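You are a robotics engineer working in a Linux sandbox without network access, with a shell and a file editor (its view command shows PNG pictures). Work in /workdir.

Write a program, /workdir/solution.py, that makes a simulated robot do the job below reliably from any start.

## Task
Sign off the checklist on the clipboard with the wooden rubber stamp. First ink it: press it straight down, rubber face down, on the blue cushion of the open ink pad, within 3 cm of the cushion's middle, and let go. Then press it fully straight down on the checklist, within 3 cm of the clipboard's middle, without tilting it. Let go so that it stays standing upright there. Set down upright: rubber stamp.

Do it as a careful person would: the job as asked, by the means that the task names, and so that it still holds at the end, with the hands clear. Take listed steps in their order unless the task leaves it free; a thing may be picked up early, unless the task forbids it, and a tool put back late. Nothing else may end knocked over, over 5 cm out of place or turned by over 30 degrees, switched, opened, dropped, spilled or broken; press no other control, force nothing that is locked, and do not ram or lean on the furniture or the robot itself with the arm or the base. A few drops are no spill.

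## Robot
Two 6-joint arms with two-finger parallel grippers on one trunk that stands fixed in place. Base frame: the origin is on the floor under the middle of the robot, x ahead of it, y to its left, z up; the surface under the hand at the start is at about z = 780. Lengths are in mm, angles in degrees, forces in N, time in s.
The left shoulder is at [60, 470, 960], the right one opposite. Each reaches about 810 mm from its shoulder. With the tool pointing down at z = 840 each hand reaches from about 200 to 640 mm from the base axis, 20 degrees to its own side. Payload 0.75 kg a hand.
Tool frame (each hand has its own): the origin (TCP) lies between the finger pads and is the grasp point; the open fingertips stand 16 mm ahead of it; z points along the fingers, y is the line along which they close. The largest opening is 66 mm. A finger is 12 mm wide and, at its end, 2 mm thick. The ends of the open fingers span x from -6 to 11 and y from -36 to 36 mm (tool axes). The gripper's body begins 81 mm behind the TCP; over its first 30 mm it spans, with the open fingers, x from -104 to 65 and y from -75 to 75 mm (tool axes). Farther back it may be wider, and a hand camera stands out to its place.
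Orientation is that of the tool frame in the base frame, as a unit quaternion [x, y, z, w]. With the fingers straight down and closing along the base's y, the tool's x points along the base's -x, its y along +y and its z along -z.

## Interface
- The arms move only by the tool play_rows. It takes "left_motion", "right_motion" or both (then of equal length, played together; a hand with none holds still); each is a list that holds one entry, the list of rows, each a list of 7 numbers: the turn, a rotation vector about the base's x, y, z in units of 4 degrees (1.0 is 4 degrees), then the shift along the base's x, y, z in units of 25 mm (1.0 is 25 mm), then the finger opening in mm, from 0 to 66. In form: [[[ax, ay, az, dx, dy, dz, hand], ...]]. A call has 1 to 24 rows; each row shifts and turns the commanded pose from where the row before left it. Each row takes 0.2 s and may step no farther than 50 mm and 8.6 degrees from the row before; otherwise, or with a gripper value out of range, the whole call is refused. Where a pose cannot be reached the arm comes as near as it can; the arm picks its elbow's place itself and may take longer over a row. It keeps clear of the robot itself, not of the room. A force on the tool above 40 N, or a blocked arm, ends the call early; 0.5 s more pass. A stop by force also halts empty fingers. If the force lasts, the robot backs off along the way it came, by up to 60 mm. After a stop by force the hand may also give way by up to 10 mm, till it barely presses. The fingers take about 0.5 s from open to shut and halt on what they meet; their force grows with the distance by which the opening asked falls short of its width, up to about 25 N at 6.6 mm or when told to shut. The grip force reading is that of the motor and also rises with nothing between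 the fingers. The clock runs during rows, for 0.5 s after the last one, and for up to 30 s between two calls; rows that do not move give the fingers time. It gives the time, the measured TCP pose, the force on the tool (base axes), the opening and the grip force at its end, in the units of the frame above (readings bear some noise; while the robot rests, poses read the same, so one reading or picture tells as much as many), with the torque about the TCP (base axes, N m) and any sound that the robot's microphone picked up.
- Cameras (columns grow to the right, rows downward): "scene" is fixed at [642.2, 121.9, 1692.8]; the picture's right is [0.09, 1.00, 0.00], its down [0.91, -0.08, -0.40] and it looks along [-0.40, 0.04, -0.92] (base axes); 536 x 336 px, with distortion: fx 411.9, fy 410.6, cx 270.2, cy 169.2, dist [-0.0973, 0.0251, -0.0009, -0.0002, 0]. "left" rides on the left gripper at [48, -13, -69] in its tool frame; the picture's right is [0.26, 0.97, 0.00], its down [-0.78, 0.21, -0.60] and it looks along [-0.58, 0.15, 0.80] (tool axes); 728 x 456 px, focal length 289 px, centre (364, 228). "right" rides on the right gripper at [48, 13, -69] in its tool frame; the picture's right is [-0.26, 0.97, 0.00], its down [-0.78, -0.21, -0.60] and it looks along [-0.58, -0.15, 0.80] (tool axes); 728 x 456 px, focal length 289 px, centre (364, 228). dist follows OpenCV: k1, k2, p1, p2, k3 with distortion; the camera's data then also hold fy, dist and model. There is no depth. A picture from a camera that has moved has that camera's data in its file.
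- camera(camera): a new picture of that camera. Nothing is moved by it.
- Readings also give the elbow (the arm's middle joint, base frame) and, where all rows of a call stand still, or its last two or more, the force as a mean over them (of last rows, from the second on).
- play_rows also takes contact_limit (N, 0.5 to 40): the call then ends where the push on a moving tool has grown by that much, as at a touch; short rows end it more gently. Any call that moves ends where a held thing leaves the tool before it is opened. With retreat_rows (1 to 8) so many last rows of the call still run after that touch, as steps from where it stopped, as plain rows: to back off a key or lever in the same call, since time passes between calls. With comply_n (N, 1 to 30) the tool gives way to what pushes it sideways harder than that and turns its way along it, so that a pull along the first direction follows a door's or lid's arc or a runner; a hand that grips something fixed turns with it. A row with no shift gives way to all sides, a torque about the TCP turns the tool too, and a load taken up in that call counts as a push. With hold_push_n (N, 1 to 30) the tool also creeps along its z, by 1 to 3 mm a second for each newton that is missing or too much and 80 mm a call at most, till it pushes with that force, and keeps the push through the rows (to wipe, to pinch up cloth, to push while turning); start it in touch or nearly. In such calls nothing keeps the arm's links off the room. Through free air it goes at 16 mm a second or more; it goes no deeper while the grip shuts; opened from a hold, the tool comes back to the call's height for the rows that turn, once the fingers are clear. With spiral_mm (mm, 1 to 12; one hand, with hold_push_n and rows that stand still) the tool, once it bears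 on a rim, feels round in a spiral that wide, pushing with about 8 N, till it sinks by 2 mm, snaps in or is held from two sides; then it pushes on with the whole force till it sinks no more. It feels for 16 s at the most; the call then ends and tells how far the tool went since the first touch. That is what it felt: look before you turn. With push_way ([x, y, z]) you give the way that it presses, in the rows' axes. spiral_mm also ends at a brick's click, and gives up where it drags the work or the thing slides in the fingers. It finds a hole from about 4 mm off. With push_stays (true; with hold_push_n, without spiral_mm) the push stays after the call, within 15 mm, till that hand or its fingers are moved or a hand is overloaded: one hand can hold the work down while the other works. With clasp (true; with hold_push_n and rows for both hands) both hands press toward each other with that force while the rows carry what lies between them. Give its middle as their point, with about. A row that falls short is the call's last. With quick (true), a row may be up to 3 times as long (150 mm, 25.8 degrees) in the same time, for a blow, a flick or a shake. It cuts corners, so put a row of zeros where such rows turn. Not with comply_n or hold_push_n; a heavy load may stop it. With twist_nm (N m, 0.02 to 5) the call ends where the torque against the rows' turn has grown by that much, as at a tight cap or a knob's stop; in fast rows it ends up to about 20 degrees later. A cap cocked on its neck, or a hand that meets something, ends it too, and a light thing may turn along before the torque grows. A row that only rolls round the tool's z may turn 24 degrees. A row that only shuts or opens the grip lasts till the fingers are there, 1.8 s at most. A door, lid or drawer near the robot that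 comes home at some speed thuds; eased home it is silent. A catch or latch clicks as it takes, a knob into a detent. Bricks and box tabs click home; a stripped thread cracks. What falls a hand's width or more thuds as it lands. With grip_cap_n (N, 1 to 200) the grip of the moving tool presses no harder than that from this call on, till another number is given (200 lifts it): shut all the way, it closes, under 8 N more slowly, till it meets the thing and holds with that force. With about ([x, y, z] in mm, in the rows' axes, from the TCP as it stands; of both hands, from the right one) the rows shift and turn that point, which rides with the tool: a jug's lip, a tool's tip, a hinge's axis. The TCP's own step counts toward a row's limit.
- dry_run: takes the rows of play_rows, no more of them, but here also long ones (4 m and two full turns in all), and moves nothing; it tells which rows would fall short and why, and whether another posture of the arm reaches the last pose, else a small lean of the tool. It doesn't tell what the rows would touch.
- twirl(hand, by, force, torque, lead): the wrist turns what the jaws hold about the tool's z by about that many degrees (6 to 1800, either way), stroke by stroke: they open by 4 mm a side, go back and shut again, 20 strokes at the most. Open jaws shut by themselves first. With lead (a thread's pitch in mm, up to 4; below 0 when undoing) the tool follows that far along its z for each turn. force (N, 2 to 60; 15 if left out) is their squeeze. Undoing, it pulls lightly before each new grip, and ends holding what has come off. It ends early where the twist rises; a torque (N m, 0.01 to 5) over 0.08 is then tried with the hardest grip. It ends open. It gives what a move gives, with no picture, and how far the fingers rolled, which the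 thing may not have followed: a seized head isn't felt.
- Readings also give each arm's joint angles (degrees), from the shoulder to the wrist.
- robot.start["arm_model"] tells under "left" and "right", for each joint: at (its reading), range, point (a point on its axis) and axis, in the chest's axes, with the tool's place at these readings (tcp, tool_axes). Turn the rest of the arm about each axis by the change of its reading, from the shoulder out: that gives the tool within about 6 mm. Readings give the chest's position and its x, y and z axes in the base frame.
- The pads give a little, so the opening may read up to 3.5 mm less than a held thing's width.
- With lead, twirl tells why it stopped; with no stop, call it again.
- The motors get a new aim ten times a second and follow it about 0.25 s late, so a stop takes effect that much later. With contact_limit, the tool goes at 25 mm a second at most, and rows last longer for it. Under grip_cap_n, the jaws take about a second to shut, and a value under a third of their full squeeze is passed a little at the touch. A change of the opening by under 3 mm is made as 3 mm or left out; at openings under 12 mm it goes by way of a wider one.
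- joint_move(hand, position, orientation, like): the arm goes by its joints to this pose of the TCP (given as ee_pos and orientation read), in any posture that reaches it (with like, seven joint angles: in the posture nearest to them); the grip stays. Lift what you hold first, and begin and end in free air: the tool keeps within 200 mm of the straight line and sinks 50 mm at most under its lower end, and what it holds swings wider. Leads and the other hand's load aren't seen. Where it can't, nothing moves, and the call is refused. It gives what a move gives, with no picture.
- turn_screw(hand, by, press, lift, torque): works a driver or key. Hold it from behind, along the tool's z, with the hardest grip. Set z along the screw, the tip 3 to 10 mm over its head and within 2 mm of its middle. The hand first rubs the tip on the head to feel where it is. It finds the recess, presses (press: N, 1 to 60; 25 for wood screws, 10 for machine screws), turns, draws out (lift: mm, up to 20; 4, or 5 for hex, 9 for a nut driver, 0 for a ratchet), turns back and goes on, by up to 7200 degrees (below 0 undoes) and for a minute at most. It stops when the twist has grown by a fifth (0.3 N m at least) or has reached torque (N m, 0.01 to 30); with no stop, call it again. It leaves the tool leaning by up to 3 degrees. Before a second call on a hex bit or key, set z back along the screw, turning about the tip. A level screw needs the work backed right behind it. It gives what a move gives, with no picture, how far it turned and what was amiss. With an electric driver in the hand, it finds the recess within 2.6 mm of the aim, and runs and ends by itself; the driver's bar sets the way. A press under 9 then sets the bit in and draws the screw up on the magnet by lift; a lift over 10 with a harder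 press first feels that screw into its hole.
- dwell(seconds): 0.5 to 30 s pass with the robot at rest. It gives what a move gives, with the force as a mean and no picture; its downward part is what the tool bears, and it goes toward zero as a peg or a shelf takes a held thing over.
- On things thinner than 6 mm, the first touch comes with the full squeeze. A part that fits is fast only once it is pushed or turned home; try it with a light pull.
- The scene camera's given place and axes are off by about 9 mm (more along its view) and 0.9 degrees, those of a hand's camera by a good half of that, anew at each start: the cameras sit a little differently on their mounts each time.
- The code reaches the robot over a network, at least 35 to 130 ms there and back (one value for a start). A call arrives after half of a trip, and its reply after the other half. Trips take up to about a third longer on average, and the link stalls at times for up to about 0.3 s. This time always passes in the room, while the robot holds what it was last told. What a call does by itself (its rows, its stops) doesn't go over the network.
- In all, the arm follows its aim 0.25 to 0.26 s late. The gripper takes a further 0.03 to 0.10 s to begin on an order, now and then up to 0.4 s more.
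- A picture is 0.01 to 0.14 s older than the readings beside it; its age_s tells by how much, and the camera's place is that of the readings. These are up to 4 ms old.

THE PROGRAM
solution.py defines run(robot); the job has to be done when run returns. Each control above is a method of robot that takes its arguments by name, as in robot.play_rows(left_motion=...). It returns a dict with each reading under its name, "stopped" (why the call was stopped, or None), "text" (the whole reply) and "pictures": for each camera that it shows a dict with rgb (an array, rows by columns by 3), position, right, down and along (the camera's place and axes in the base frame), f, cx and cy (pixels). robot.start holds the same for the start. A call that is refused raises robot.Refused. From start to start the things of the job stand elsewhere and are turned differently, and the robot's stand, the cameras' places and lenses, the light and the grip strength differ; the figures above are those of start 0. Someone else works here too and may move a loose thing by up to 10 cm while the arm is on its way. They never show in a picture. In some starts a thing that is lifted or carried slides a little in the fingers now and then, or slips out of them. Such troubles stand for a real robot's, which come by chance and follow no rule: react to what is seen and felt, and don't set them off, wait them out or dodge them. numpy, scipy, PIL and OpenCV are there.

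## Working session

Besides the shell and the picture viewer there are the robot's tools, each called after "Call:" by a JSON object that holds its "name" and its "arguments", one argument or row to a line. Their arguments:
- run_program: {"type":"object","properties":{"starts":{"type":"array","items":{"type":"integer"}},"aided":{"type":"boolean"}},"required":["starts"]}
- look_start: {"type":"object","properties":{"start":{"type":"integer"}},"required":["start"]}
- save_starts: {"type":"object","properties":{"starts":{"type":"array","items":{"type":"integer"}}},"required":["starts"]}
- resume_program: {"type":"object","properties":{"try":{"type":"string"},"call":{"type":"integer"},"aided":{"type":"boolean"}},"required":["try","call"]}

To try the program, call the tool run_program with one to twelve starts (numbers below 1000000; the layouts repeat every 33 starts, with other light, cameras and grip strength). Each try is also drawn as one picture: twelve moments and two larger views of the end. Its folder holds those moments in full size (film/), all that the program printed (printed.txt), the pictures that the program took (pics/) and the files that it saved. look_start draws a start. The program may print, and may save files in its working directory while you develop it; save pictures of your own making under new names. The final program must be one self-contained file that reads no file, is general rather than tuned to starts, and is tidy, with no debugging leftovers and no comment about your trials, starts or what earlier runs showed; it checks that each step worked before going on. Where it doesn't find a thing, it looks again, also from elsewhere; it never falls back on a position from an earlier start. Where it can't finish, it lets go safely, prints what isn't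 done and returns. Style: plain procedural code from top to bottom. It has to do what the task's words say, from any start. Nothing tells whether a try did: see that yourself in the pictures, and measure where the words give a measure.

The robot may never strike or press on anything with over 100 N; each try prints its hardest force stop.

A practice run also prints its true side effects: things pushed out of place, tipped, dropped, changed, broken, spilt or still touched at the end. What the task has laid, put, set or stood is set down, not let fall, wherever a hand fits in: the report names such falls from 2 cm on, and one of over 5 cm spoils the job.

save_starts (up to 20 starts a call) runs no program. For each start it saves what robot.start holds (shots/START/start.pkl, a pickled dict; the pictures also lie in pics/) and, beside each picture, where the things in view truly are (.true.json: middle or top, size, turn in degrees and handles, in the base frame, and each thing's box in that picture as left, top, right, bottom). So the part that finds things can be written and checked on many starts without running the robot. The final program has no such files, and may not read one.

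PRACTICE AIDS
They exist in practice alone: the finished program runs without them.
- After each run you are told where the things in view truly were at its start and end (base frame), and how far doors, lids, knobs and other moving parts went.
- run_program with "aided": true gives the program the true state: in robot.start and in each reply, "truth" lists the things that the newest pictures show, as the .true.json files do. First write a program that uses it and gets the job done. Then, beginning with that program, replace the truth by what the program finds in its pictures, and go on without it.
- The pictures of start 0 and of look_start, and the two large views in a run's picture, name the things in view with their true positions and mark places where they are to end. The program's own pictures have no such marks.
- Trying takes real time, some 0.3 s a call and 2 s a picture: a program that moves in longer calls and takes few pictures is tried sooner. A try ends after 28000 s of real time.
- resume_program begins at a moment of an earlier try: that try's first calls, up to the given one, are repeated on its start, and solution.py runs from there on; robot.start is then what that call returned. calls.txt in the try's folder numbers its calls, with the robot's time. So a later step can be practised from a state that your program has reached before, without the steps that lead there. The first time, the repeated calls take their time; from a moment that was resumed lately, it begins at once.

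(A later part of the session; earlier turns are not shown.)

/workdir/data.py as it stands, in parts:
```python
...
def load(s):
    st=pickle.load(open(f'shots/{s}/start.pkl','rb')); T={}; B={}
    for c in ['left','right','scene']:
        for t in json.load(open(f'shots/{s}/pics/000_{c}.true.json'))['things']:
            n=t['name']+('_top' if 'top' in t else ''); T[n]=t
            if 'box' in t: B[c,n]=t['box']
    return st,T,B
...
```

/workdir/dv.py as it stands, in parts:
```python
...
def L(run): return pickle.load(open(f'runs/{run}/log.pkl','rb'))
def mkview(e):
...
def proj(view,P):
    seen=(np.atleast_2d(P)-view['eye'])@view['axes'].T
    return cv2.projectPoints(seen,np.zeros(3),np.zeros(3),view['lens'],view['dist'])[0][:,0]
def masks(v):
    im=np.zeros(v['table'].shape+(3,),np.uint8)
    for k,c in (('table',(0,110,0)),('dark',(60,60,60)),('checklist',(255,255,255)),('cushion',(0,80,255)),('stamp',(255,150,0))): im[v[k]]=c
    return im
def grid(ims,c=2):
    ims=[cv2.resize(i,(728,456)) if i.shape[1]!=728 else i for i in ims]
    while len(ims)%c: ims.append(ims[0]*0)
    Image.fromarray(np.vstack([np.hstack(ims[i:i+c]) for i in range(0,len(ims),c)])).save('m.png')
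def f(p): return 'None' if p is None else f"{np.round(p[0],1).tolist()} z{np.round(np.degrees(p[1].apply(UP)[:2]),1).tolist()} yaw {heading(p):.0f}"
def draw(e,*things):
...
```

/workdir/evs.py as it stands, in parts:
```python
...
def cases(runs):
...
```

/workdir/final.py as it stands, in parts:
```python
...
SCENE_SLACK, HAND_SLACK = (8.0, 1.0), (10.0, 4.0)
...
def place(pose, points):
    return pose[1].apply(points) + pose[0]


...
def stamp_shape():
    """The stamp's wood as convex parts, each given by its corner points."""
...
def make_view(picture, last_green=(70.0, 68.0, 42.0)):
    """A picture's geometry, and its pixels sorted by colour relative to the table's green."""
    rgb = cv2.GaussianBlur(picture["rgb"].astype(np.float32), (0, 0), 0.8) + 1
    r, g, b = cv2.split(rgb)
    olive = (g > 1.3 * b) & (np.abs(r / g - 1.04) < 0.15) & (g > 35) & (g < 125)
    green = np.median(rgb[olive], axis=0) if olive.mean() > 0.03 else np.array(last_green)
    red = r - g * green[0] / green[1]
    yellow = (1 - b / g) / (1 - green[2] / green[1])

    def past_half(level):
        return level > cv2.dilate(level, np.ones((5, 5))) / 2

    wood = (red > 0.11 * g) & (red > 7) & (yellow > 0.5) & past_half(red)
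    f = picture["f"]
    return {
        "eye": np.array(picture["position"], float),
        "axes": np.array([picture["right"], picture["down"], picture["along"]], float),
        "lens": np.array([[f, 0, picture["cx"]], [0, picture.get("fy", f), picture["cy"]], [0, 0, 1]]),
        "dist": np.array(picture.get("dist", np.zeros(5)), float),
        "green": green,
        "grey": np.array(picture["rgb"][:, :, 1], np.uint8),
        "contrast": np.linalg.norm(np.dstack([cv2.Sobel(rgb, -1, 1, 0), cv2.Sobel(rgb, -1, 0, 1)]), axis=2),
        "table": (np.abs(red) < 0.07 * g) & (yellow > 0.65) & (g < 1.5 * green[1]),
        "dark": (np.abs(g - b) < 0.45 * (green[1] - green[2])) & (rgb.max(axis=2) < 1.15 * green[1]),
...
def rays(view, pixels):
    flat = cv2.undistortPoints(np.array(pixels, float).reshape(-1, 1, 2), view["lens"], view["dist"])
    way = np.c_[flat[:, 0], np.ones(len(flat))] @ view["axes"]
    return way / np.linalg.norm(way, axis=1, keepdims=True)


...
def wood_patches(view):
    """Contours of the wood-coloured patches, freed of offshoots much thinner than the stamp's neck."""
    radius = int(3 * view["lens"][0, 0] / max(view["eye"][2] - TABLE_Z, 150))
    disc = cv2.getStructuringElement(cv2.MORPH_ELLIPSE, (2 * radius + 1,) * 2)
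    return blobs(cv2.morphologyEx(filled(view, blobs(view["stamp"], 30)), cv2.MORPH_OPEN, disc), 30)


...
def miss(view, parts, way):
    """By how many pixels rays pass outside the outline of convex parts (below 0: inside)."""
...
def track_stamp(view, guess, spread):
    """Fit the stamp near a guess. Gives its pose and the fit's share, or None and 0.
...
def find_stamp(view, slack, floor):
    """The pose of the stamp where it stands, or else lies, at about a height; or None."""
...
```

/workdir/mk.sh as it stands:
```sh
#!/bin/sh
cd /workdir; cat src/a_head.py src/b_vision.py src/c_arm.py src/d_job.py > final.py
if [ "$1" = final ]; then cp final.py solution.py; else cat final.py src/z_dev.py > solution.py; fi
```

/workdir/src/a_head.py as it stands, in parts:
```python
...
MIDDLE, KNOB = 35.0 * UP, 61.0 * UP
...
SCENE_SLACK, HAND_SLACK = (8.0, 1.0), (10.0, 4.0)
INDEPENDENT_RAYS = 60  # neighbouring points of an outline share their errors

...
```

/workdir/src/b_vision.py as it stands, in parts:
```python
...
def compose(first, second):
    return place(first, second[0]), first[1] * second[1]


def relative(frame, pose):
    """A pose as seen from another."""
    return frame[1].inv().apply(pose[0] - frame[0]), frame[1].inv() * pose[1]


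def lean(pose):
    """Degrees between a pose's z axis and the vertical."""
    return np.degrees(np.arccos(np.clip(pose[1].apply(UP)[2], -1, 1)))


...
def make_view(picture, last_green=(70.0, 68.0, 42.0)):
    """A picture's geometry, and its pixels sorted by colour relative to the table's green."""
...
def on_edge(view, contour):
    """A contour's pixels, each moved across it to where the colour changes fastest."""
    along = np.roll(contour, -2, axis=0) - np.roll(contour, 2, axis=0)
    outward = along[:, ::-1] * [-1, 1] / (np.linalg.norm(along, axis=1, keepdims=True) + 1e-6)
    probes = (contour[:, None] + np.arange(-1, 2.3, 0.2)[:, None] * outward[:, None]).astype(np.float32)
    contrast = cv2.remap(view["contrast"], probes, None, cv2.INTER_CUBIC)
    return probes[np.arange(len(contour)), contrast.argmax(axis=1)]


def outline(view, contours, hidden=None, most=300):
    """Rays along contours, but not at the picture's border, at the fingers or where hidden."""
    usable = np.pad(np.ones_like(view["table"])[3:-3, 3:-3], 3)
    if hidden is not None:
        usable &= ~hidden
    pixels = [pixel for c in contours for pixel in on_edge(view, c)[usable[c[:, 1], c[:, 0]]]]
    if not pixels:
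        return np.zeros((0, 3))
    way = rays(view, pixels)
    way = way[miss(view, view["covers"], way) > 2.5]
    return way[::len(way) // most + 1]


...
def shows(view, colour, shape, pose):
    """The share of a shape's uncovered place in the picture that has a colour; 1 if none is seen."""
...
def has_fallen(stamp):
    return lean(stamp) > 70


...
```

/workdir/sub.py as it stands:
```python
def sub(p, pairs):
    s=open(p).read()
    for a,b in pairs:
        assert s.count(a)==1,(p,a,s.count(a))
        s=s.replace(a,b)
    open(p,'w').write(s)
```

```bash
cd /workdir && head -24 runs/025_start7/trace.txt | cut -c1-160; echo; awk '$1>150 && $1<180' runs/025_start2/trace.txt | cut -c1-170; echo; awk '$1>90 && $1<165' runs/025_start3/trace.txt | cut -c1-170 | grep -v find_target
```

```text
   7.1 PIC 0 scene true stamp [344.0, -172.0, 819.0] yaw -90.0 tilt 0
   7.1 find_stamp [351.5, -182.8, 777.3] z[-0.2, 0.3] yaw 90
   7.1 find_target cushion [474.8, -164.4, 792.0] z[0.0, -0.1] yaw 157
   7.1 plan_transfer right tilt 0 cost 4 grip [353.0, -182.0, 843.0] end [475.0, -164.0, 794.0] 157
  11.2 PIC 1 right true stamp [344.0, -172.0, 819.0] yaw -90.0 tilt 0
  11.2 mount_error [ 3.1  2.2 -1.9]
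  12.3 PIC 2 right true stamp [344.0, -172.0, 819.0] yaw -90.0 tilt 0
  12.3 find_stamp [348.3, -187.0, 777.0] z[-0.5, 3.2] yaw 90
  14.7 PIC 3 right true stamp [344.0, -172.0, 819.0] yaw -90.0 tilt 0
  14.7 track_stamp None sh 0.00
  15.9 set_fingers 66.0 -> 65.9 at [346.3, -183.5, 881.2]
  18.7 transfer cushion False
  22.1 PIC 4 scene true stamp [344.0, -172.0, 819.0] yaw -90.0 tilt 0
  22.1 find_stamp [351.5, -182.8, 777.1] z[-0.2, 0.3] yaw 90
  22.1 find_target cushion [474.7, -164.3, 792.0] z[0.1, -0.1] yaw 156
  22.1 plan_transfer right tilt 0 cost 4 grip [354.0, -183.0, 843.0] end [475.0, -164.0, 794.0] 156
  27.1 PIC 5 right true stamp [344.0, -172.0, 819.0] yaw -90.0 tilt 0
  27.1 find_stamp [347.9, -187.5, 778.1] z[0.6, 3.4] yaw 90
  29.3 PIC 6 right true stamp [344.0, -172.0, 819.0] yaw -90.0 tilt 0
  29.3 track_stamp None sh 0.00
  30.5 set_fingers 66.0 -> 65.9 at [351.3, -180.4, 887.1]
  33.4 transfer cushion False
  36.8 PIC 7 scene true stamp [344.0, -172.0, 819.0] yaw -90.0 tilt 0
  36.8 find_stamp [351.6, -182.8, 777.2] z[-0.1, 0.3] yaw 91

 150.3 PIC 23 scene true stamp [356.0, -371.0, 833.0] yaw 111.0 tilt 0
 150.3 find_stamp [357.4, -369.8, 792.4] z[-0.3, -0.0] yaw -68
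 150.3 find_target cushion [358.5, -367.4, 792.2] z[0.0, -0.1] yaw 111
 150.3 stands_on True
 150.3 PIC 24 scene true stamp [356.0, -371.0, 833.0] yaw 111.0 tilt 0
 150.3 find_stamp [357.4, -369.5, 793.0] z[-0.3, -0.1] yaw -68
 150.3 find_target checklist [425.0, 165.3, 788.9] z[0.0, -0.3] yaw -93
 150.3 plan_transfer right tilt 45 cost 106 grip [357.0, -370.0, 858.0] end [418.0, 152.0, 784.0] -90
 157.1 PIC 25 right true stamp [356.0, -371.0, 833.0] yaw 111.0 tilt 0
 157.1 find_stamp [352.2, -371.9, 792.3] z[-0.3, -0.6] yaw -67
 159.3 PIC 26 right true stamp [356.0, -371.0, 833.0] yaw 111.0 tilt 0
 159.3 track_stamp [353.8, -371.0, 792.9] z[-0.4, -0.5] yaw -67 knob in tool [-0.4, -4.8, 44.9] [-40.2, 0.8] sh 0.89
 165.1 PIC 27 right true stamp [356.0, -371.0, 833.0] yaw 111.0 tilt 0
 165.1 track_stamp [354.2, -370.0, 792.9] z[0.1, 0.3] yaw -67 knob in tool [0.6, -1.9, 3.8] [-40.8, 0.2] sh 0.93
 165.1 register_scene True [-3.1, -0.1, -0.0]
 168.0 set_fingers 0.0 -> 28.8 at [353.7, -371.5, 857.2]
 168.0 PIC 28 right true stamp [356.0, -372.0, 834.0] yaw 111.0 tilt 3
 168.0 track_stamp [356.2, -369.7, 794.0] z[-2.0, -0.0] yaw -67 knob in tool [0.2, -0.7, 3.5] [-40.3, 1.9]
 178.7 PIC 29 right true stamp [416.0, 150.0, 856.0] yaw 85.0 tilt 7
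 178.7 track_stamp [416.5, 157.1, 818.1] z[-2.4, -6.1] yaw -93 knob in tool [3.2, -0.6, 2.1] [-35.4, 0.4]
 178.7 square_up [0.1, -0.4, 1.7]
 178.7 track_target checklist [4.5, -2.7, 0.2] share 1.00
 178.7 line_up None
 178.7 PIC 30 scene true stamp [416.0, 150.0, 856.0] yaw 85.0 tilt 7
 178.7 has_moved False

  91.4 PIC 18 scene true stamp [464.0, -342.0, 796.0] yaw -33.0 tilt 89
  91.4 find_stamp [480.0, -310.4, 804.8] z[-31.8, -47.6] yaw -34
  91.4 plan_pinch right tilt 15 cost 23 grip [444.0, -365.0, 813.0] held [-0.97, 0.0, -0.26]
 103.3 PIC 19 right true stamp [464.0, -342.0, 796.0] yaw -33.0 tilt 89
 103.3 find_stamp [490.2, -311.0, 796.5] z[-32.7, -47.1] yaw -35
 108.2 set_fingers 46.0 -> 46.8 at [447.7, -359.4, 909.3]
 110.0 PIC 20 right true stamp [555.0, -340.0, 796.0] yaw -33.0 tilt 89
 110.0 track_stamp None sh 0.00
 114.2 set_fingers 66.0 -> 65.8 at [445.8, -373.7, 848.4]
 117.1 stand_up done
 123.0 PIC 21 scene true stamp [555.0, -340.0, 796.0] yaw -33.0 tilt 89
 123.0 find_stamp [570.7, -309.9, 792.3] z[-31.8, -47.7] yaw -34
 123.0 plan_pinch right tilt 15 cost 18 grip [534.0, -364.0, 800.0] held [-0.97, 0.0, -0.26]
 134.7 PIC 22 right true stamp [555.0, -340.0, 796.0] yaw -33.0 tilt 89
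 134.7 find_stamp [581.1, -308.8, 796.5] z[-32.8, -46.9] yaw -35
 139.6 set_fingers 46.0 -> 46.8 at [541.7, -356.8, 897.4]
 141.2 PIC 23 right true stamp [555.0, -340.0, 796.0] yaw -33.0 tilt 89
 141.2 track_stamp [579.0, -307.7, 794.5] z[-32.6, -47.1] yaw -35 knob in tool [-1.7, -0.7, 57.6] [-55.4, -1.3] sh 1.00
 147.8 PIC 24 right true stamp [555.0, -340.0, 796.0] yaw -33.0 tilt 89
 147.8 track_stamp [576.8, -305.8, 793.7] z[-32.4, -47.3] yaw -34 knob in tool [3.0, -2.8, 6.7] [-55.3, -0.8] sh 1.00
 149.7 PIC 25 right true stamp [555.0, -340.0, 796.0] yaw -33.0 tilt 89
 149.7 track_stamp [577.1, -305.7, 793.4] z[-32.3, -47.3] yaw -34 knob in tool [0.8, 0.2, 9.2] [-55.2, -0.8] sh 1.00
 149.7 register_scene True [5.9, 4.7, 0.0]
 152.9 set_fingers 0.0 -> 31.4 at [538.9, -359.3, 802.8]
 152.9 PIC 26 right true stamp [555.0, -340.0, 796.0] yaw -34.0 tilt 89
 152.9 track_stamp [577.2, -305.4, 793.5] z[-32.9, -46.9] yaw -35 knob in tool [1.2, -0.3, 9.2] [-55.1, -1.1]
 157.2 play STOP stopped in row 14 (right hand): the held thing left the tool; the commanded pose is now the measured one
 157.2 move FAILED [539.0, -359.0, 887.0] at [539.2, -358.3, 866.3] op 11.8
 160.6 set_fingers 66.0 -> 65.9 at [537.9, -358.1, 866.0]
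 163.4 stand_up done
```

```bash
cd /workdir && python3 - <<'E'
from dv import *
import final, final_019
P=L('025_start7'); e=P[3]; v=mkview(e)
g=find_stamp(mkview(P[2]),HAND_SLACK,780.); print(f(g))
_fit=final.fit
def fit_(*a,**k):
    r=_fit(*a,**k); print('fit',len(a[2]),f(r[0]),round(r[1],2)); return r
final.fit=fit_
print(track_stamp(v,g,(6,6,6,3,3,5))[1], final_019.track_stamp(v,g,(6,6,6,3,3,5))[1])
parts=[place(g,p) for p in stamp_shape()]
print([(round(cv2.contourArea(c)),round(np.median(miss(v,parts,rays(v,c))),1)) for c in wood_patches(v) if cv2.contourArea(c)>500])
grid([draw(P[2],(stamp_shape(),g)),draw(e,(stamp_shape(),g)),masks(mkview(P[2])),masks(v)])
E
sed -n 24,40p runs/025_start7/trace.txt | cut -c1-160; grep -n "" runs/025_start7/moves.txt | sed -n 5,14p | cut -c1-170
```

```text
[348.3, -187.0, 777.0] z[-0.5, 3.2] yaw 90
fit 130 [345.3, -184.5, 776.4] z[0.1, 3.5] yaw 88 0.4
fit 142 [346.5, -184.3, 777.6] z[0.3, 3.4] yaw 90 0.35
0 0
[(6049, np.float64(-2.6)), (5219, np.float64(119.8))]
  36.8 find_stamp [351.6, -182.8, 777.2] z[-0.1, 0.3] yaw 91
  36.8 find_target cushion [474.8, -164.3, 792.1] z[0.0, -0.1] yaw 157
  36.8 plan_transfer right tilt 0 cost 5 grip [353.0, -184.0, 843.0] end [475.0, -164.0, 794.0] 157
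  41.7 PIC 8 right true stamp [344.0, -172.0, 819.0] yaw -90.0 tilt 0
  41.7 find_stamp [348.1, -188.6, 777.4] z[0.3, 3.3] yaw 90
  45.2 PIC 9 right true stamp [344.0, -172.0, 819.0] yaw -90.0 tilt 0
  45.2 track_stamp [346.1, -185.2, 778.2] z[1.4, 3.4] yaw 90 knob in tool [1.3, -0.6, 47.8] [0.8, 3.8] sh 0.41
  51.8 PIC 10 right true stamp [344.0, -172.0, 819.0] yaw -90.0 tilt 0
  51.8 track_stamp [347.5, -181.7, 778.8] z[1.3, 2.9] yaw 91 knob in tool [2.0, 3.6, -0.7] [0.3, 3.0] sh 0.71
  52.9 PIC 11 right true stamp [344.0, -172.0, 819.0] yaw -90.0 tilt 0
  52.9 track_stamp [347.0, -181.9, 778.7] z[1.4, 2.9] yaw 91 knob in tool [2.4, 0.6, 1.2] [0.2, 3.4] sh 0.70
  52.9 register_scene True [-3.0, 4.0, -0.0]
  55.5 set_fingers 0.0 -> 28.2 at [350.6, -179.7, 842.0]
  55.5 PIC 12 right true stamp [344.0, -172.0, 820.0] yaw -90.0 tilt 0
  55.5 track_stamp [347.3, -182.0, 779.5] z[1.1, 2.9] yaw 91 knob in tool [2.7, -0.2, 1.3] [0.5, 3.3]
  64.8 set_fingers 66.0 -> 65.9 at [431.7, -160.9, 898.7]
  67.2 set_fingers 0.0 -> 0.0 at [431.6, -161.2, 897.8]
5:14.7 right 5 [ 19.   11.3 -52.9] [346.2, -183.1, 882.6] [-5.4, -4.0, 1.9] 65.9 [ 0.1 -0.1]  T [344.0, -172.0, 819.0] -90.0 tilt 0
6:15.9 right 2 [0. 0. 0.] [346.3, -183.5, 881.2] [-6.8, -5.2, -0.1] 65.9 [-0.1 -0.1]  T [344.0, -172.0, 819.0] -90.0 tilt 0
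7:17.7 right 6 [ 0.  0. 50.] [345.4, -184.5, 916.9] [-1.4, -1.5, -9.0] 65.9 [-1.7 -1.8]  T [344.0, -172.0, 819.0] -90.0 tilt 0
8:18.7 right 2 [ 0.9  1.  14.3] [346.3, -182.9, 931.9] [2.1, 3.8, -3.5] 65.9 [-0.3 -0.1]  T [344.0, -172.0, 819.0] -90.0 tilt 0
9:22.1 right 14 [ -66.3 -457.1  128.1] [281.7, -632.8, 1071.8] [-7.7, 5.6, -8.4] 65.9 [2.2 0.8]  T [344.0, -172.0, 819.0] -90.0 tilt 0
10:26.3 right 14 [  41.8  449.8 -121.8] [320.9, -192.4, 948.9] [-8.7, -10.6, -1.4] 65.9 [-0.2 -0.9]  T [344.0, -172.0, 819.0] -90.0 tilt 0
11:27.1 right 1 [  2.6   9.4 -15.9] [325.7, -183.3, 934.9] [-3.6, -4.6, 2.5] 65.9 [ 0.3 -0.2]  T [344.0, -172.0, 819.0] -90.0 tilt 0
12:29.3 right 5 [ 24.8  -0.6 -48.9] [351.0, -180.3, 887.9] [-0.4, 0.3, 4.8] 65.9 [0.2 0.5]  T [344.0, -172.0, 819.0] -90.0 tilt 0
13:30.5 right 2 [0. 0. 0.] [351.3, -180.4, 887.1] [-1.0, -0.9, 5.1] 65.9 [0.2 0.5]  T [344.0, -172.0, 819.0] -90.0 tilt 0
14:32.3 right 6 [ 0.  0. 50.] [349.9, -182.0, 919.9] [-2.4, -0.5, -9.1] 65.9 [-1.3 -0.9]  T [344.0, -172.0, 819.0] -90.0 tilt 0
```

View /workdir/m.png

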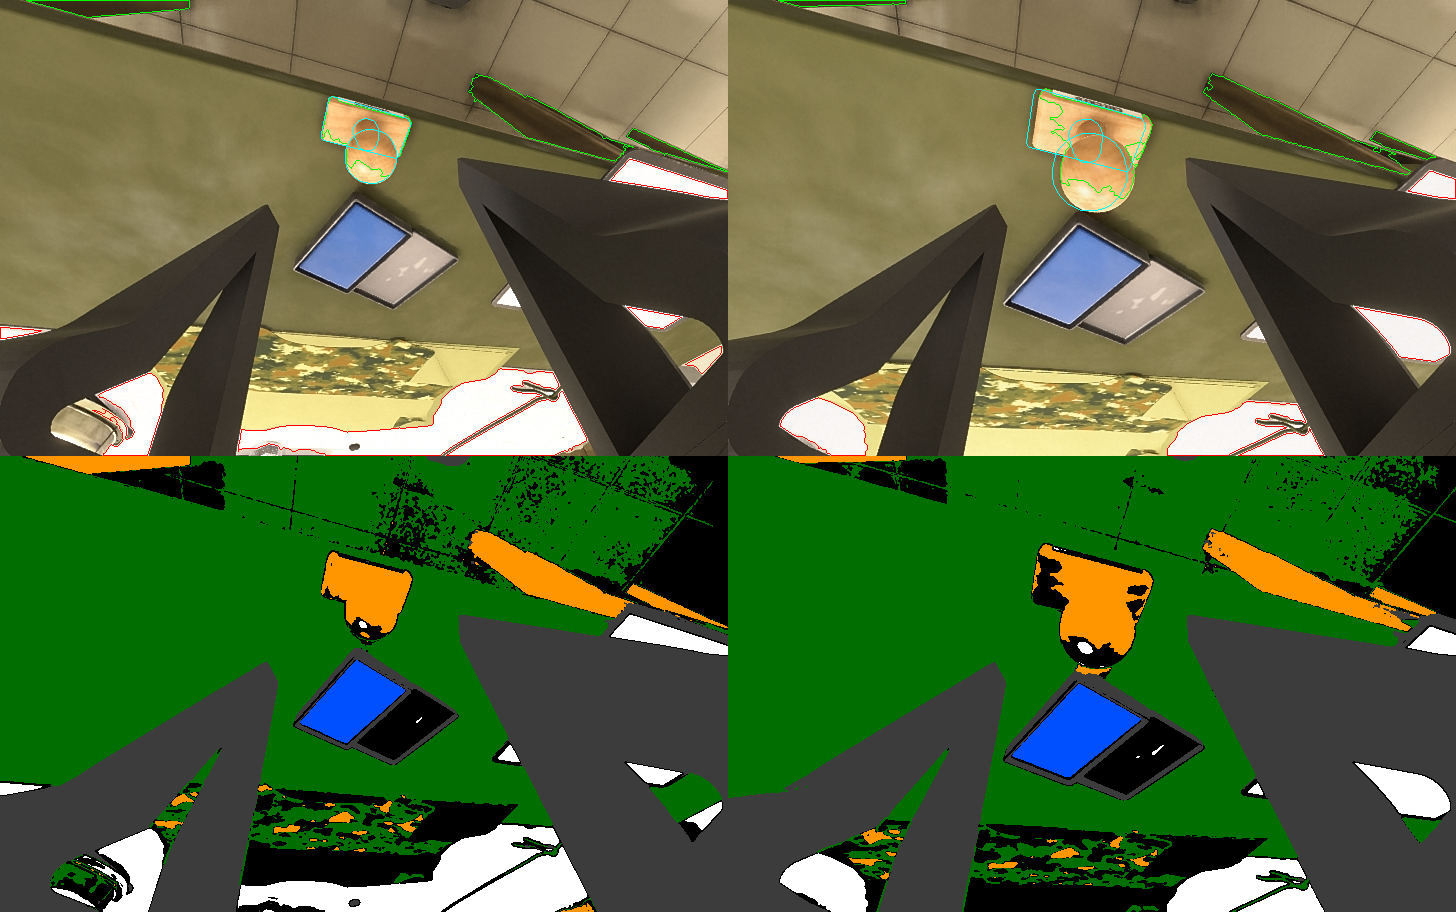

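```bash
cd /workdir && cat > woodpx.py <<'E'
"""for logged hand pictures: which share of the fitted stamp's inside is not in the wood mask, and its colours"""
from evs import *
from multiprocessing import Pool
def one(run):
    out=[]
    for key,e,v,g in cases([run]):
        if has_fallen(g): continue
        sh=stamp_shape(); m=np.zeros(v['grey'].shape,np.uint8)
        top=sh[0][sh[0][:,2]>15]
        for p in (top,sh[2]): cv2.fillConvexPoly(m,cv2.convexHull(proj(v,place(g,p)).astype(np.int32)),1)
        m=cv2.erode(m,np.ones((9,9))); ys,xs=np.nonzero(m)
        if len(ys)<200: continue
        ys,xs=ys[::5],xs[::5]
        k=miss(v,v['covers'],rays(v,np.c_[xs,ys]))>4; ys,xs=ys[k],xs[k]
        bad=~v['stamp'][ys,xs]; rgb=e['pic']['rgb'][ys,xs]
        out.append((key,bad.mean(),np.median(rgb[bad],axis=0) if bad.any() else None,v['green'].round(),np.median(rgb[~bad],axis=0)))
    return out
if __name__=='__main__':
    runs=[r[5:] for r in sorted(glob.glob('runs/01[345]_*')+glob.glob('runs/02[45]_*'))]
    with Pool() as p: R=p.map(one,runs)
    W=sorted((max(r,key=lambda x:x[1]) for r in R if r),key=lambda x:-x[1])
    for w in W[:14]: print(w[0],round(w[1],2),'bad',w[2],'green',w[3],'good',w[4])
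    print(np.percentile([x[1] for r in R for x in r],[50,90,99]))
E
time python3 woodpx.py
```

```text
numpy/_core/fromnumeric.py:3860: RuntimeWarning: Mean of empty slice.
  return _methods._mean(a, axis=axis, dtype=dtype,
numpy/_core/_methods.py:136: RuntimeWarning: invalid value encountered in divide
  ret = um.true_divide(
numpy/_core/fromnumeric.py:3860: RuntimeWarning: Mean of empty slice.
  return _methods._mean(a, axis=axis, dtype=dtype,
numpy/_core/_methods.py:136: RuntimeWarning: invalid value encountered in divide
  ret = um.true_divide(
multiprocessing.pool.RemoteTraceback: 
"""
Traceback (most recent call last):
  File "/workdir/woodpx.py", line 6, in one
    for key,e,v,g in cases([run]):
                     ~~~~~^^^^^^^
  File "/workdir/evs.py", line 15, in cases
    else: g=compose(v['tool'],held)
            ~~~~~~~^^^^^^^^^^^^^^^^
  File "/workdir/final.py", line 73, in compose
    return place(first, second[0]), first[1] * second[1]
                        ~~~~~~^^^
TypeError: 'NoneType' object is not subscriptable
"""

The above exception was the direct cause of the following exception:

Traceback (most recent call last):
  File "/workdir/woodpx.py", line 20, in <module>
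    with Pool() as p: R=p.map(one,runs)
                        ~~~~~^^^^^^^^^^
TypeError: 'NoneType' object is not subscriptable

real	0m21.387s
user	0m34.340s
sys	0m2.314s
```

```bash
cd /workdir && python3 - <<'E'
from sub import sub
sub('evs.py',[("else: g=compose(v['tool'],held)","else: continue")])
sub('woodpx.py',[("        bad=~v","        if len(ys)<40: continue\n        bad=~v")])
E
time python3 woodpx.py 2>&1 | tail -20
```

```text
025_start1:10 0.61 bad [119. 115.  78.] green [99. 95. 57.] good [172. 125.  75.]
024_start13:9 0.49 bad [73. 71. 44.] green [80. 77. 49.] good [183. 135.  83.]
025_start11:19 0.45 bad [107.  98.  90.] green [100.  95.  60.] good [170. 122.  74.]
024_start18:23 0.44 bad [93. 94. 63.] green [79. 82. 50.] good [167. 127.  78.]
025_start7:15 0.42 bad [234.5 204.  176. ] green [113. 105.  62.] good [207. 147.  86.]
025_start5:9 0.36 bad [64. 66. 41.] green [89. 93. 59.] good [141. 107.  64.]
024_start3:30 0.35 bad [94. 89. 51.] green [97. 92. 52.] good [195. 142.  81.]
024_start9:10 0.29 bad [57. 55. 33.] green [65. 64. 38.] good [162. 118.  74.]
025_start2:9 0.28 bad [71. 70. 42.] green [90. 91. 56.] good [180. 137.  81.]
014_start114:10 0.27 bad [255. 244. 181.] green [111. 108.  70.] good [188. 131.  79.]
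014_start115:9 0.26 bad [245. 231. 196.] green [111. 106.  64.] good [132.  88.  50.]
025_start3:30 0.25 bad [96. 91. 54.] green [108. 104.  61.] good [214. 156.  89.]
025_start6:9 0.23 bad [62. 60. 37.] green [76. 74. 47.] good [170. 128.  80.]
015_start148:8 0.21 bad [233. 196. 163.] green [99. 95. 59.] good [110.  75.  43.]
[0.00884304 0.14179885 0.42424764]
real	0m21.048s
user	0m36.969s
sys	0m1.649s
```

```bash
cd /workdir && cp final.py final_025.py && python3 - <<'E'
from sub import sub
sub('src/b_vision.py',[
('''    """A contour's pixels, each moved across it to where the colour changes fastest."""''',
 '''    """A contour's pixels, each moved across it to where the colour changes fastest, and which are sharp."""'''),
('''    return probes[np.arange(len(contour)), contrast.argmax(axis=1)]
''','''    sharp = contrast.max(axis=1) > SHARP * np.percentile(contrast.max(axis=1), 80)
    return probes[np.arange(len(contour)), contrast.argmax(axis=1)], sharp
'''),
('''    pixels = [pixel for c in contours for pixel in on_edge(view, c)[usable[c[:, 1], c[:, 0]]]]
''','''    pixels = []
    for contour in contours:
        edge, sharp = on_edge(view, contour)
        pixels += list(edge[sharp & usable[contour[:, 1], contour[:, 0]]])
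''')])
sub('src/a_head.py',[('INDEPENDENT_RAYS = 60','SHARP = 0.25  # of an edge\'s contrast; where glare, shade or ink bound a patch, there is less\nINDEPENDENT_RAYS = 60')])
E
./mk.sh; cat > evsharp.py <<'E'
from evs import *
from multiprocessing import Pool
S=(0,0.15,0.25,0.35)
def one(run):
    out=[]
    for key,e,v,g in cases([run+'/'][:0]+[run]):
        if not key.startswith(run+':') or lean(g)>25: continue
        row=[]
        for s in S:
            final.SHARP=s; p,sh=final.track_stamp(v,g,(6,6,6,3,3,5))
            row.append((sh,np.nan if p is None else np.linalg.norm(place(p,KNOB)-place(g,KNOB)),np.nan if p is None else lean(relative(g,p))))
        out.append((key,np.array(row)))
    return out
if __name__=='__main__':
    runs=[r[5:] for r in sorted(glob.glob('runs/01[345]_*')+glob.glob('runs/025_*'))]
    with Pool() as p: R=sum(p.map(one,runs),[])
    A=np.array([r[1] for r in R]); print(len(A))
    for k,s in enumerate(S): print(s,'share',np.percentile(A[:,k,0],[0,1,5,20,50]).round(2),'knob',np.nanpercentile(A[:,k,1],[50,95,100]).round(1),'lean',np.nanpercentile(A[:,k,2],[50,95,100]).round(1))
    for key,a in sorted(R,key=lambda r:r[1][:,0].min())[:10]: print(key,a[:,0].round(2),a[:,2].round(1))
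E
time python3 evsharp.py 2>&1 | tail -20
```

```text
718
0 share [0.   0.53 0.65 0.86 0.96] knob [0.1 0.6 2.4] lean [0.1 0.7 1.6]
0.15 share [0.44 0.62 0.76 0.92 0.98] knob [0.1 0.6 3.1] lean [0.1 0.7 1.8]
0.25 share [0.45 0.69 0.8  0.94 0.99] knob [0.2 0.7 3.6] lean [0.1 0.7 2. ]
0.35 share [0.49 0.73 0.84 0.96 0.99] knob [0.2 0.9 3.6] lean [0.2 0.8 3.5]
014_start114:9 [0.   0.49 0.48 0.49] [nan 0.2 0.2 0.1]
014_start114:10 [0.   0.44 0.45 0.5 ] [nan 0.1 0.4 0.2]
025_start6:30 [0.48 0.64 0.69 0.75] [1.5 0.4 0.6 0.6]
013_start100:27 [0.5  0.64 0.72 0.87] [0.7 0.7 0.7 0.3]
014_start113:4 [0.51 0.85 0.92 0.9 ] [0.2 0.6 0.3 0.7]
025_start7:9 [0.52 0.72 0.97 0.98] [0.3 0.7 1.1 0.7]
015_start127:20 [0.52 0.56 0.6  0.68] [0.2 0.1 0.1 0.2]
015_start127:17 [0.53 0.6  0.73 0.78] [0.8 0.7 0.8 0.8]
015_start127:18 [0.55 0.61 0.65 0.74] [0.9 1.1 1.  0.9]
013_start109:21 [0.56 0.61 0.74 0.77] [0.3 0.5 0.7 0.9]
real	1m33.527s
user	2m59.647s
sys	0m1.362s
```

```bash
cd /workdir && python3 - <<'E'
from evs import *
ims=[]
for key,e,v,g in cases(['014_start114','015_start127']):
    if key in ('014_start114:9','014_start114:10','015_start127:20'):
        im=draw(e,(stamp_shape(),g)); m=masks(v)
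        for u in proj(v,v['eye']+200*outline(v,wood_patches(v),most=2000)): cv2.circle(m,tuple(u.astype(int).tolist()),1,(255,0,255),-1)
        ims+=[im,m]; print(key,v['green'],shows(v,'stamp',stamp_shape(),g))
grid(ims)
E
```

```text
014_start114:9 [127.0021  119.89741  73.58235] 0.8883928571428571
014_start114:10 [110.887955 107.680595  70.178406] 0.8898876404494382
015_start127:20 [75.26315 69.96538 44.25183] 0.9620535714285714
```

View /workdir/m.png

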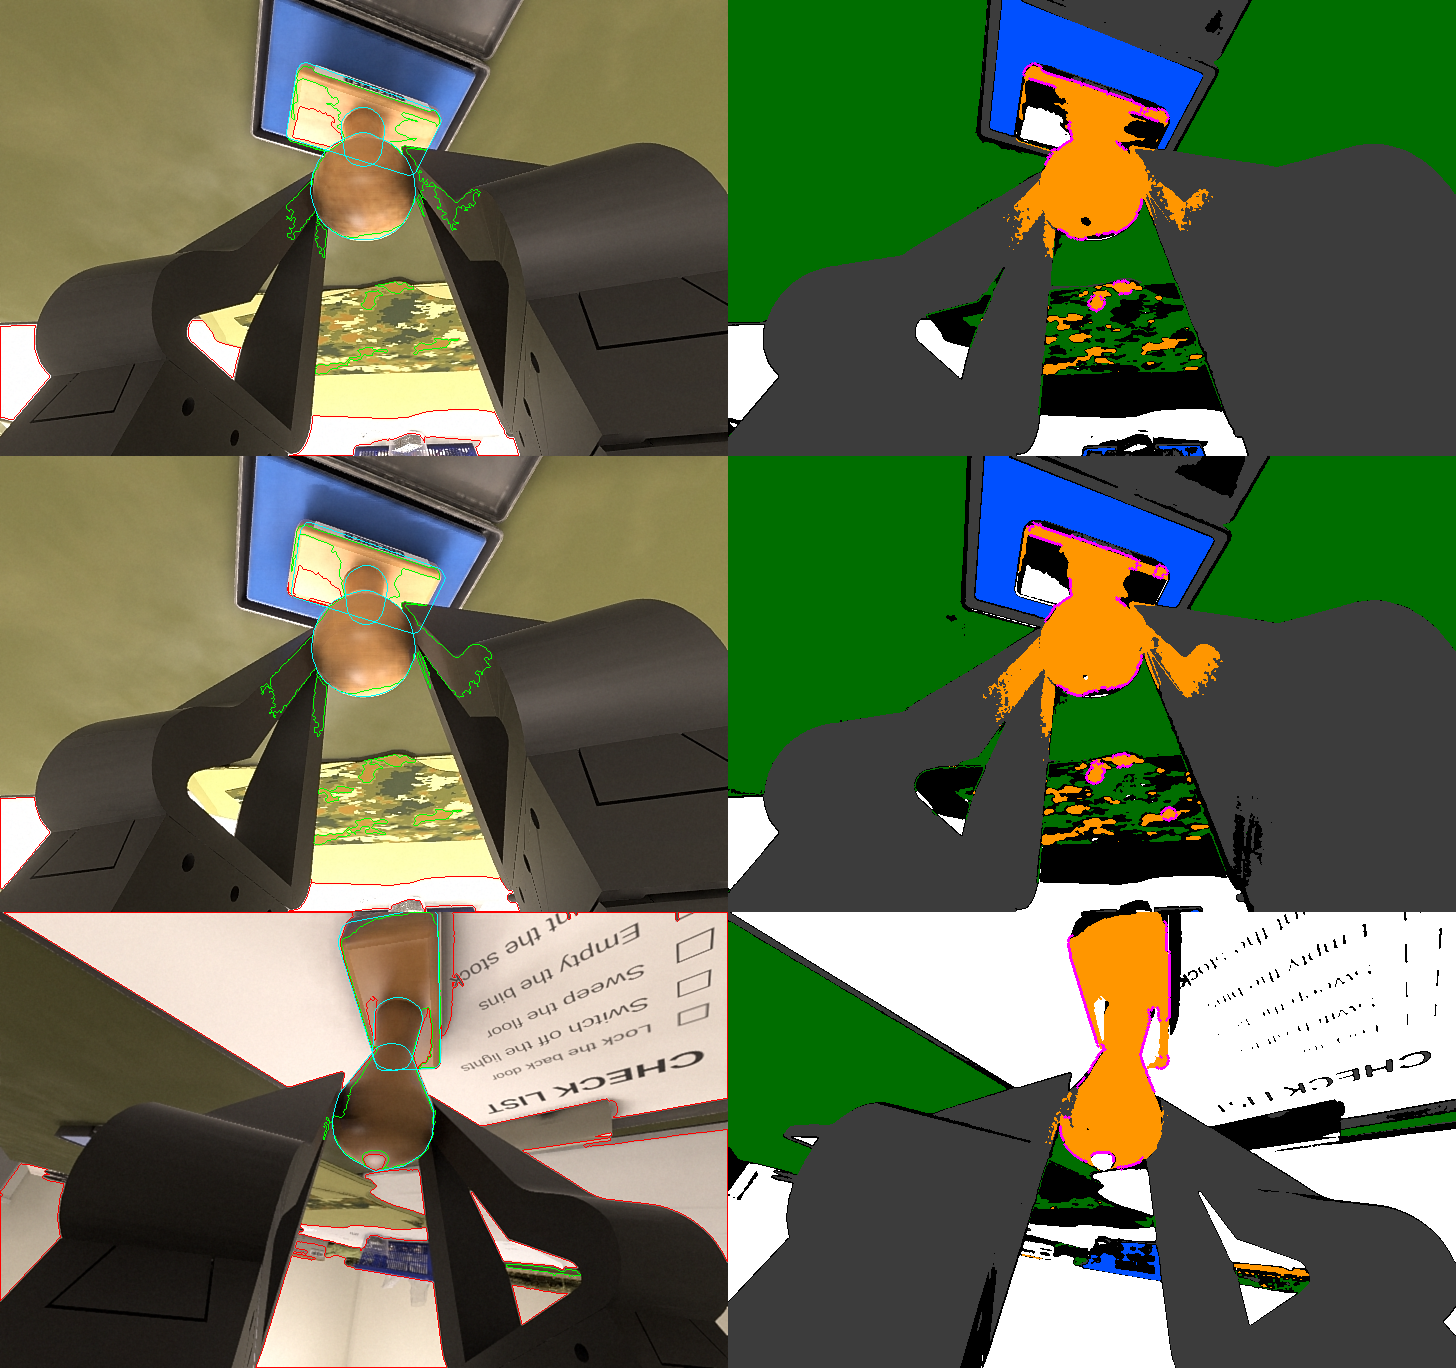

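```bash
cd /workdir && cat > cache.py <<'E'
from evs import *
runs=[r[5:] for r in sorted(glob.glob('runs/01[345]_*')+glob.glob('runs/025_*'))]
C=[]
for run in runs:
    for key,e,v,g in cases([run]):
        if key.startswith(run+':') and lean(g)<25: C.append((key,{k:e[k] for k in('tag','pic','mount','read')},g,v['green']))
G=np.array([c[3] for c in C]); print(len(C),'green g',np.percentile(G[:,1],[0,1,10,50,90,99,100]).round(),'r/g',np.percentile(G[:,0]/G[:,1],[0,1,50,99,100]).round(2),'b/g',np.percentile(G[:,2]/G[:,1],[0,1,50,99,100]).round(2))
pickle.dump(C[::2]+[c for c in C if c[0] in('014_start114:9','014_start114:10','025_start7:9')],open('held.pkl','wb'))
E
python3 cache.py; cat > stress.py <<'E'
from dv import *
import final
from multiprocessing import Pool
C=pickle.load(open('held.pkl','rb'))
def one(a):
    i,level=a; key,e,g,green=C[i]
    e=dict(e); e['pic']=dict(e['pic'])
    if level: e['pic']['rgb']=np.clip(e['pic']['rgb']*(level/green[1]),0,255).astype(np.uint8)
    v=mkview(e); rng=np.random.default_rng(i)
    guess=(g[0]+rng.normal(0,1.5,3),Rot.from_rotvec(rng.normal(0,1,3),degrees=True)*g[1])
    p,sh=track_stamp(v,guess,(6,6,6,3,3,5))
    return sh,np.nan if p is None else np.linalg.norm(place(p,KNOB)-place(g,KNOB)),np.nan if p is None else lean(relative(g,p))
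if __name__=='__main__':
  with Pool() as p:
    for level in map(int,sys.argv[1:]):
        A=np.array(p.map(one,[(i,level) for i in range(len(C))]))
        print(level,'fail',(A[:,0]==0).sum(),'of',len(A),'share',np.percentile(A[:,0],[1,5,20,50]).round(2),'knob',np.nanpercentile(A[:,1],[50,95,100]).round(1),'lean',np.nanpercentile(A[:,2],[50,95,100]).round(1),[C[i][0] for i in np.nonzero(A[:,0]==0)[0][:5]])
E
time python3 stress.py 0 50 105 118 130
```

```text
718 green g [ 53.  56.  65.  81. 103. 115. 120.] r/g [0.92 0.96 1.03 1.13 1.14] b/g [0.57 0.57 0.63 0.7  0.71]
0 fail 0 of 362 share [0.67 0.8  0.94 0.99] knob [0.2 0.7 2.9] lean [0.1 0.9 1.9] []
50 fail 0 of 362 share [0.6  0.78 0.93 0.99] knob [0.2 0.8 3.2] lean [0.1 0.9 3.5] []
105 fail 0 of 362 share [0.6  0.72 0.9  0.98] knob [0.2 1.  3.3] lean [0.2 1.1 3.9] []
118 fail 2 of 362 share [0.45 0.6  0.77 0.93] knob [0.3 1.3 5. ] lean [0.3 1.5 3.6] ['014_start115:9', '015_start127:18']
130 fail 20 of 362 share [0.   0.   0.62 0.81] knob [0.4 1.8 3.7] lean [0.4 2.9 6.7] ['013_start100:3', '013_start100:5', '013_start100:27', '013_start107:17', '013_start107:20']
real	1m28.887s
user	2m45.521s
sys	0m6.715s
```

```bash
cd /workdir && cp final.py keep.py && sed -i 's/(g < 125)/(g < 140)/' final.py && echo "olive 140" && python3 stress.py 0 118 130 && python3 - <<'E'
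from sub import sub
sub('final.py',[("    wood = (red > 0.11 * g) & (red > 7) & (yellow > 0.5) & past_half(red)\n",
"""    wood = (red > 0.11 * g) & (red > 7) & (yellow > 0.5) & past_half(red)
    burnt = ((r > 245) & (yellow > 0.5) & ~wood).astype(np.uint8)
    wood |= cv2.morphologyEx(burnt, cv2.MORPH_OPEN, np.ones((3, 3))) > 0
""")])
E
echo "olive 140 + burnt"; python3 stress.py 0 118 130; cp keep.py final.py
```

```text
olive 140
0 fail 0 of 362 share [0.66 0.79 0.94 0.99] knob [0.2 0.8 2.9] lean [0.1 0.9 2.2] []
118 fail 2 of 362 share [0.45 0.6  0.76 0.93] knob [0.3 1.3 5. ] lean [0.3 1.6 3.6] ['014_start115:9', '015_start127:18']
130 fail 20 of 362 share [0.   0.   0.63 0.81] knob [0.4 1.7 3.7] lean [0.4 2.9 6.9] ['013_start100:3', '013_start100:5', '013_start100:27', '013_start107:17', '013_start107:20']
olive 140 + burnt
0 fail 0 of 362 share [0.73 0.81 0.94 0.99] knob [0.2 0.8 5.1] lean [0.1 1.  3.4] []
118 fail 1 of 362 share [0.54 0.65 0.86 0.97] knob [0.2 1.3 5.1] lean [0.2 1.3 4.3] ['014_start115:16']
130 fail 5 of 362 share [0.   0.54 0.75 0.95] knob [0.3 1.6 6.2] lean [0.2 1.7 4. ] ['014_start115:16', '014_start115:19', '015_start125:4', '015_start127:9', '015_start127:18']
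```

```bash
cd /workdir && python3 - <<'E'
from sub import sub
sub('src/b_vision.py',[("    wood = (red > 0.11 * g) & (red > 7) & (yellow > 0.5) & past_half(red)\n",
"""    wood = (red > 0.11 * g) & (red > 7) & (yellow > 0.5) & past_half(red)
    burnt_out = (r > 245) & (yellow > 0.5) & ~wood
    wood |= cv2.morphologyEx(burnt_out.astype(np.uint8), cv2.MORPH_OPEN, np.ones((3, 3))) > 0
""")])
E
./mk.sh; cat > cmpv.py <<'E'
from dv import *
import final, keep
from multiprocessing import Pool
C=pickle.load(open('held.pkl','rb'))
def one(i):
    key,e,g,green=C[i]; v=mkview(e); v0=dict(v); v0.update({k:x for k,x in keep.make_view(e['pic']).items() if k in('stamp','lit wood','checklist')})
    if (v['stamp']!=v0['stamp']).sum()<30: return None
    a=track_stamp(v0,g,(6,6,6,3,3,5)); b=track_stamp(v,g,(6,6,6,3,3,5))
    return key,round(a[1],2),round(b[1],2),round(np.linalg.norm(place(a[0],KNOB)-place(b[0],KNOB)),1),round(lean(relative(a[0],b[0])),1),int((v['checklist']!=v0['checklist']).sum())
with Pool() as p: R=[r for r in p.map(one,range(len(C))) if r]
print(len(R),'pictures with a changed mask')
for r in R:
    if r[3]>0.8 or r[4]>0.8 or abs(r[1]-r[2])>0.08: print(*r)
E
python3 cmpv.py
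```

```text
32 pictures with a changed mask
013_start104:8 0.83 0.86 4.4 3.0 47
014_start113:9 0.82 0.93 0.1 3.5 69
014_start114:9 0.48 0.88 0.2 0.2 923
014_start114:16 0.86 0.85 0.0 0.9 87
014_start114:9 0.48 0.88 0.2 0.2 923
014_start114:10 0.45 0.89 0.2 2.5 645
```

```bash
cd /workdir && python3 - <<'E'
from dv import *
import keep
C={c[0]:c for c in pickle.load(open('held.pkl','rb'))}; ims=[]
for key in ('013_start104:8','014_start113:9'):
    _,e,g,_=C[key]; v=mkview(e); v0=dict(v); v0.update({k:x for k,x in keep.make_view(e['pic']).items() if k in('stamp','lit wood','checklist')})
    a=track_stamp(v0,g,(6,6,6,3,3,5))[0]; b=track_stamp(v,g,(6,6,6,3,3,5))[0]; print(key,'ref',f(g),'old',f(a),'new',f(b))
    ims+=[draw(e,(stamp_shape(),b)),masks(v)]
grid(ims)
E
grep -h "track_stamp" runs/013_start104/trace.txt | sed -n 3,9p | cut -c1-140; echo; grep -h track_stamp runs/014_start113/trace.txt | sed -n 3,8p | cut -c1-140
```

```text
013_start104:8 ref [316.2, -350.0, 790.4] z[3.6, 0.4] yaw 144 old [315.8, -350.9, 790.8] z[3.7, 0.9] yaw 144 new [316.2, -351.5, 793.6] z[1.2, -0.8] yaw 144
014_start113:9 ref [511.0, -256.5, 793.1] z[2.9, 0.5] yaw 109 old [510.8, -256.6, 793.3] z[3.1, 0.5] yaw 110 new [511.9, -260.1, 793.3] z[2.1, 3.9] yaw 108
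  22.8 track_stamp [326.2, -100.1, 779.8] z[1.4, -0.3] yaw 89 knob in tool [0.5, -0.5, -1.0] [-1.5, -0.3]
  31.0 track_stamp [314.6, -356.8, 829.5] z[0.2, -0.2] yaw 144 knob in tool [0.4, -0.5, -1.0] [-1.7, -0.3]
  33.0 track_stamp [315.7, -353.5, 811.8] z[-0.7, 1.7] yaw 143 knob in tool [-0.3, -0.5, -0.4] [-2.2, -0.5]
  39.3 track_stamp [316.2, -350.0, 790.4] z[3.6, 0.4] yaw 144 knob in tool [-2.8, -0.7, 1.0] [-4.1, -5.3]
  56.8 track_stamp [319.2, -352.4, 795.1] z[0.3, -1.2] yaw -36 knob in tool [-1.1, 1.7, 42.7] [-43.1, 0.2]
  59.3 track_stamp [318.6, -353.2, 794.7] z[0.3, -0.5] yaw -36 knob in tool [0.9, 0.7, 2.0] [-43.5, -0.7]
  60.7 track_stamp [319.6, -353.3, 795.0] z[0.3, -0.5] yaw -36 knob in tool [0.5, -0.3, 1.6] [-43.5, -0.7]

  21.6 track_stamp [304.1, -299.0, 778.7] z[-0.1, 3.6] yaw 91 knob in tool [1.6, 1.2, 1.6] [-1.5, 3.0] sh 1.00
  22.9 track_stamp [304.8, -299.8, 779.0] z[0.1, 3.6] yaw 91 knob in tool [1.7, 0.0, 1.4] [-1.7, 3.0]
  28.4 track_stamp [516.5, -249.7, 834.7] z[-0.5, -1.5] yaw 107 knob in tool [1.7, -0.1, 1.4] [-1.6, 2.9]
  29.7 track_stamp [511.4, -260.0, 814.9] z[1.3, 3.2] yaw 108 knob in tool [1.9, 0.0, 1.4] [-1.3, 3.1]
  37.2 track_stamp [511.0, -256.5, 793.1] z[2.9, 0.5] yaw 109 knob in tool [1.6, -0.3, 1.2] [-1.1, -0.1]
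  57.4 track_stamp [506.3, -255.8, 789.2] z[0.3, 1.9] yaw 108 knob in tool [2.1, 1.5, 43.9] [-26.1, 0.5] sh 0.93
```

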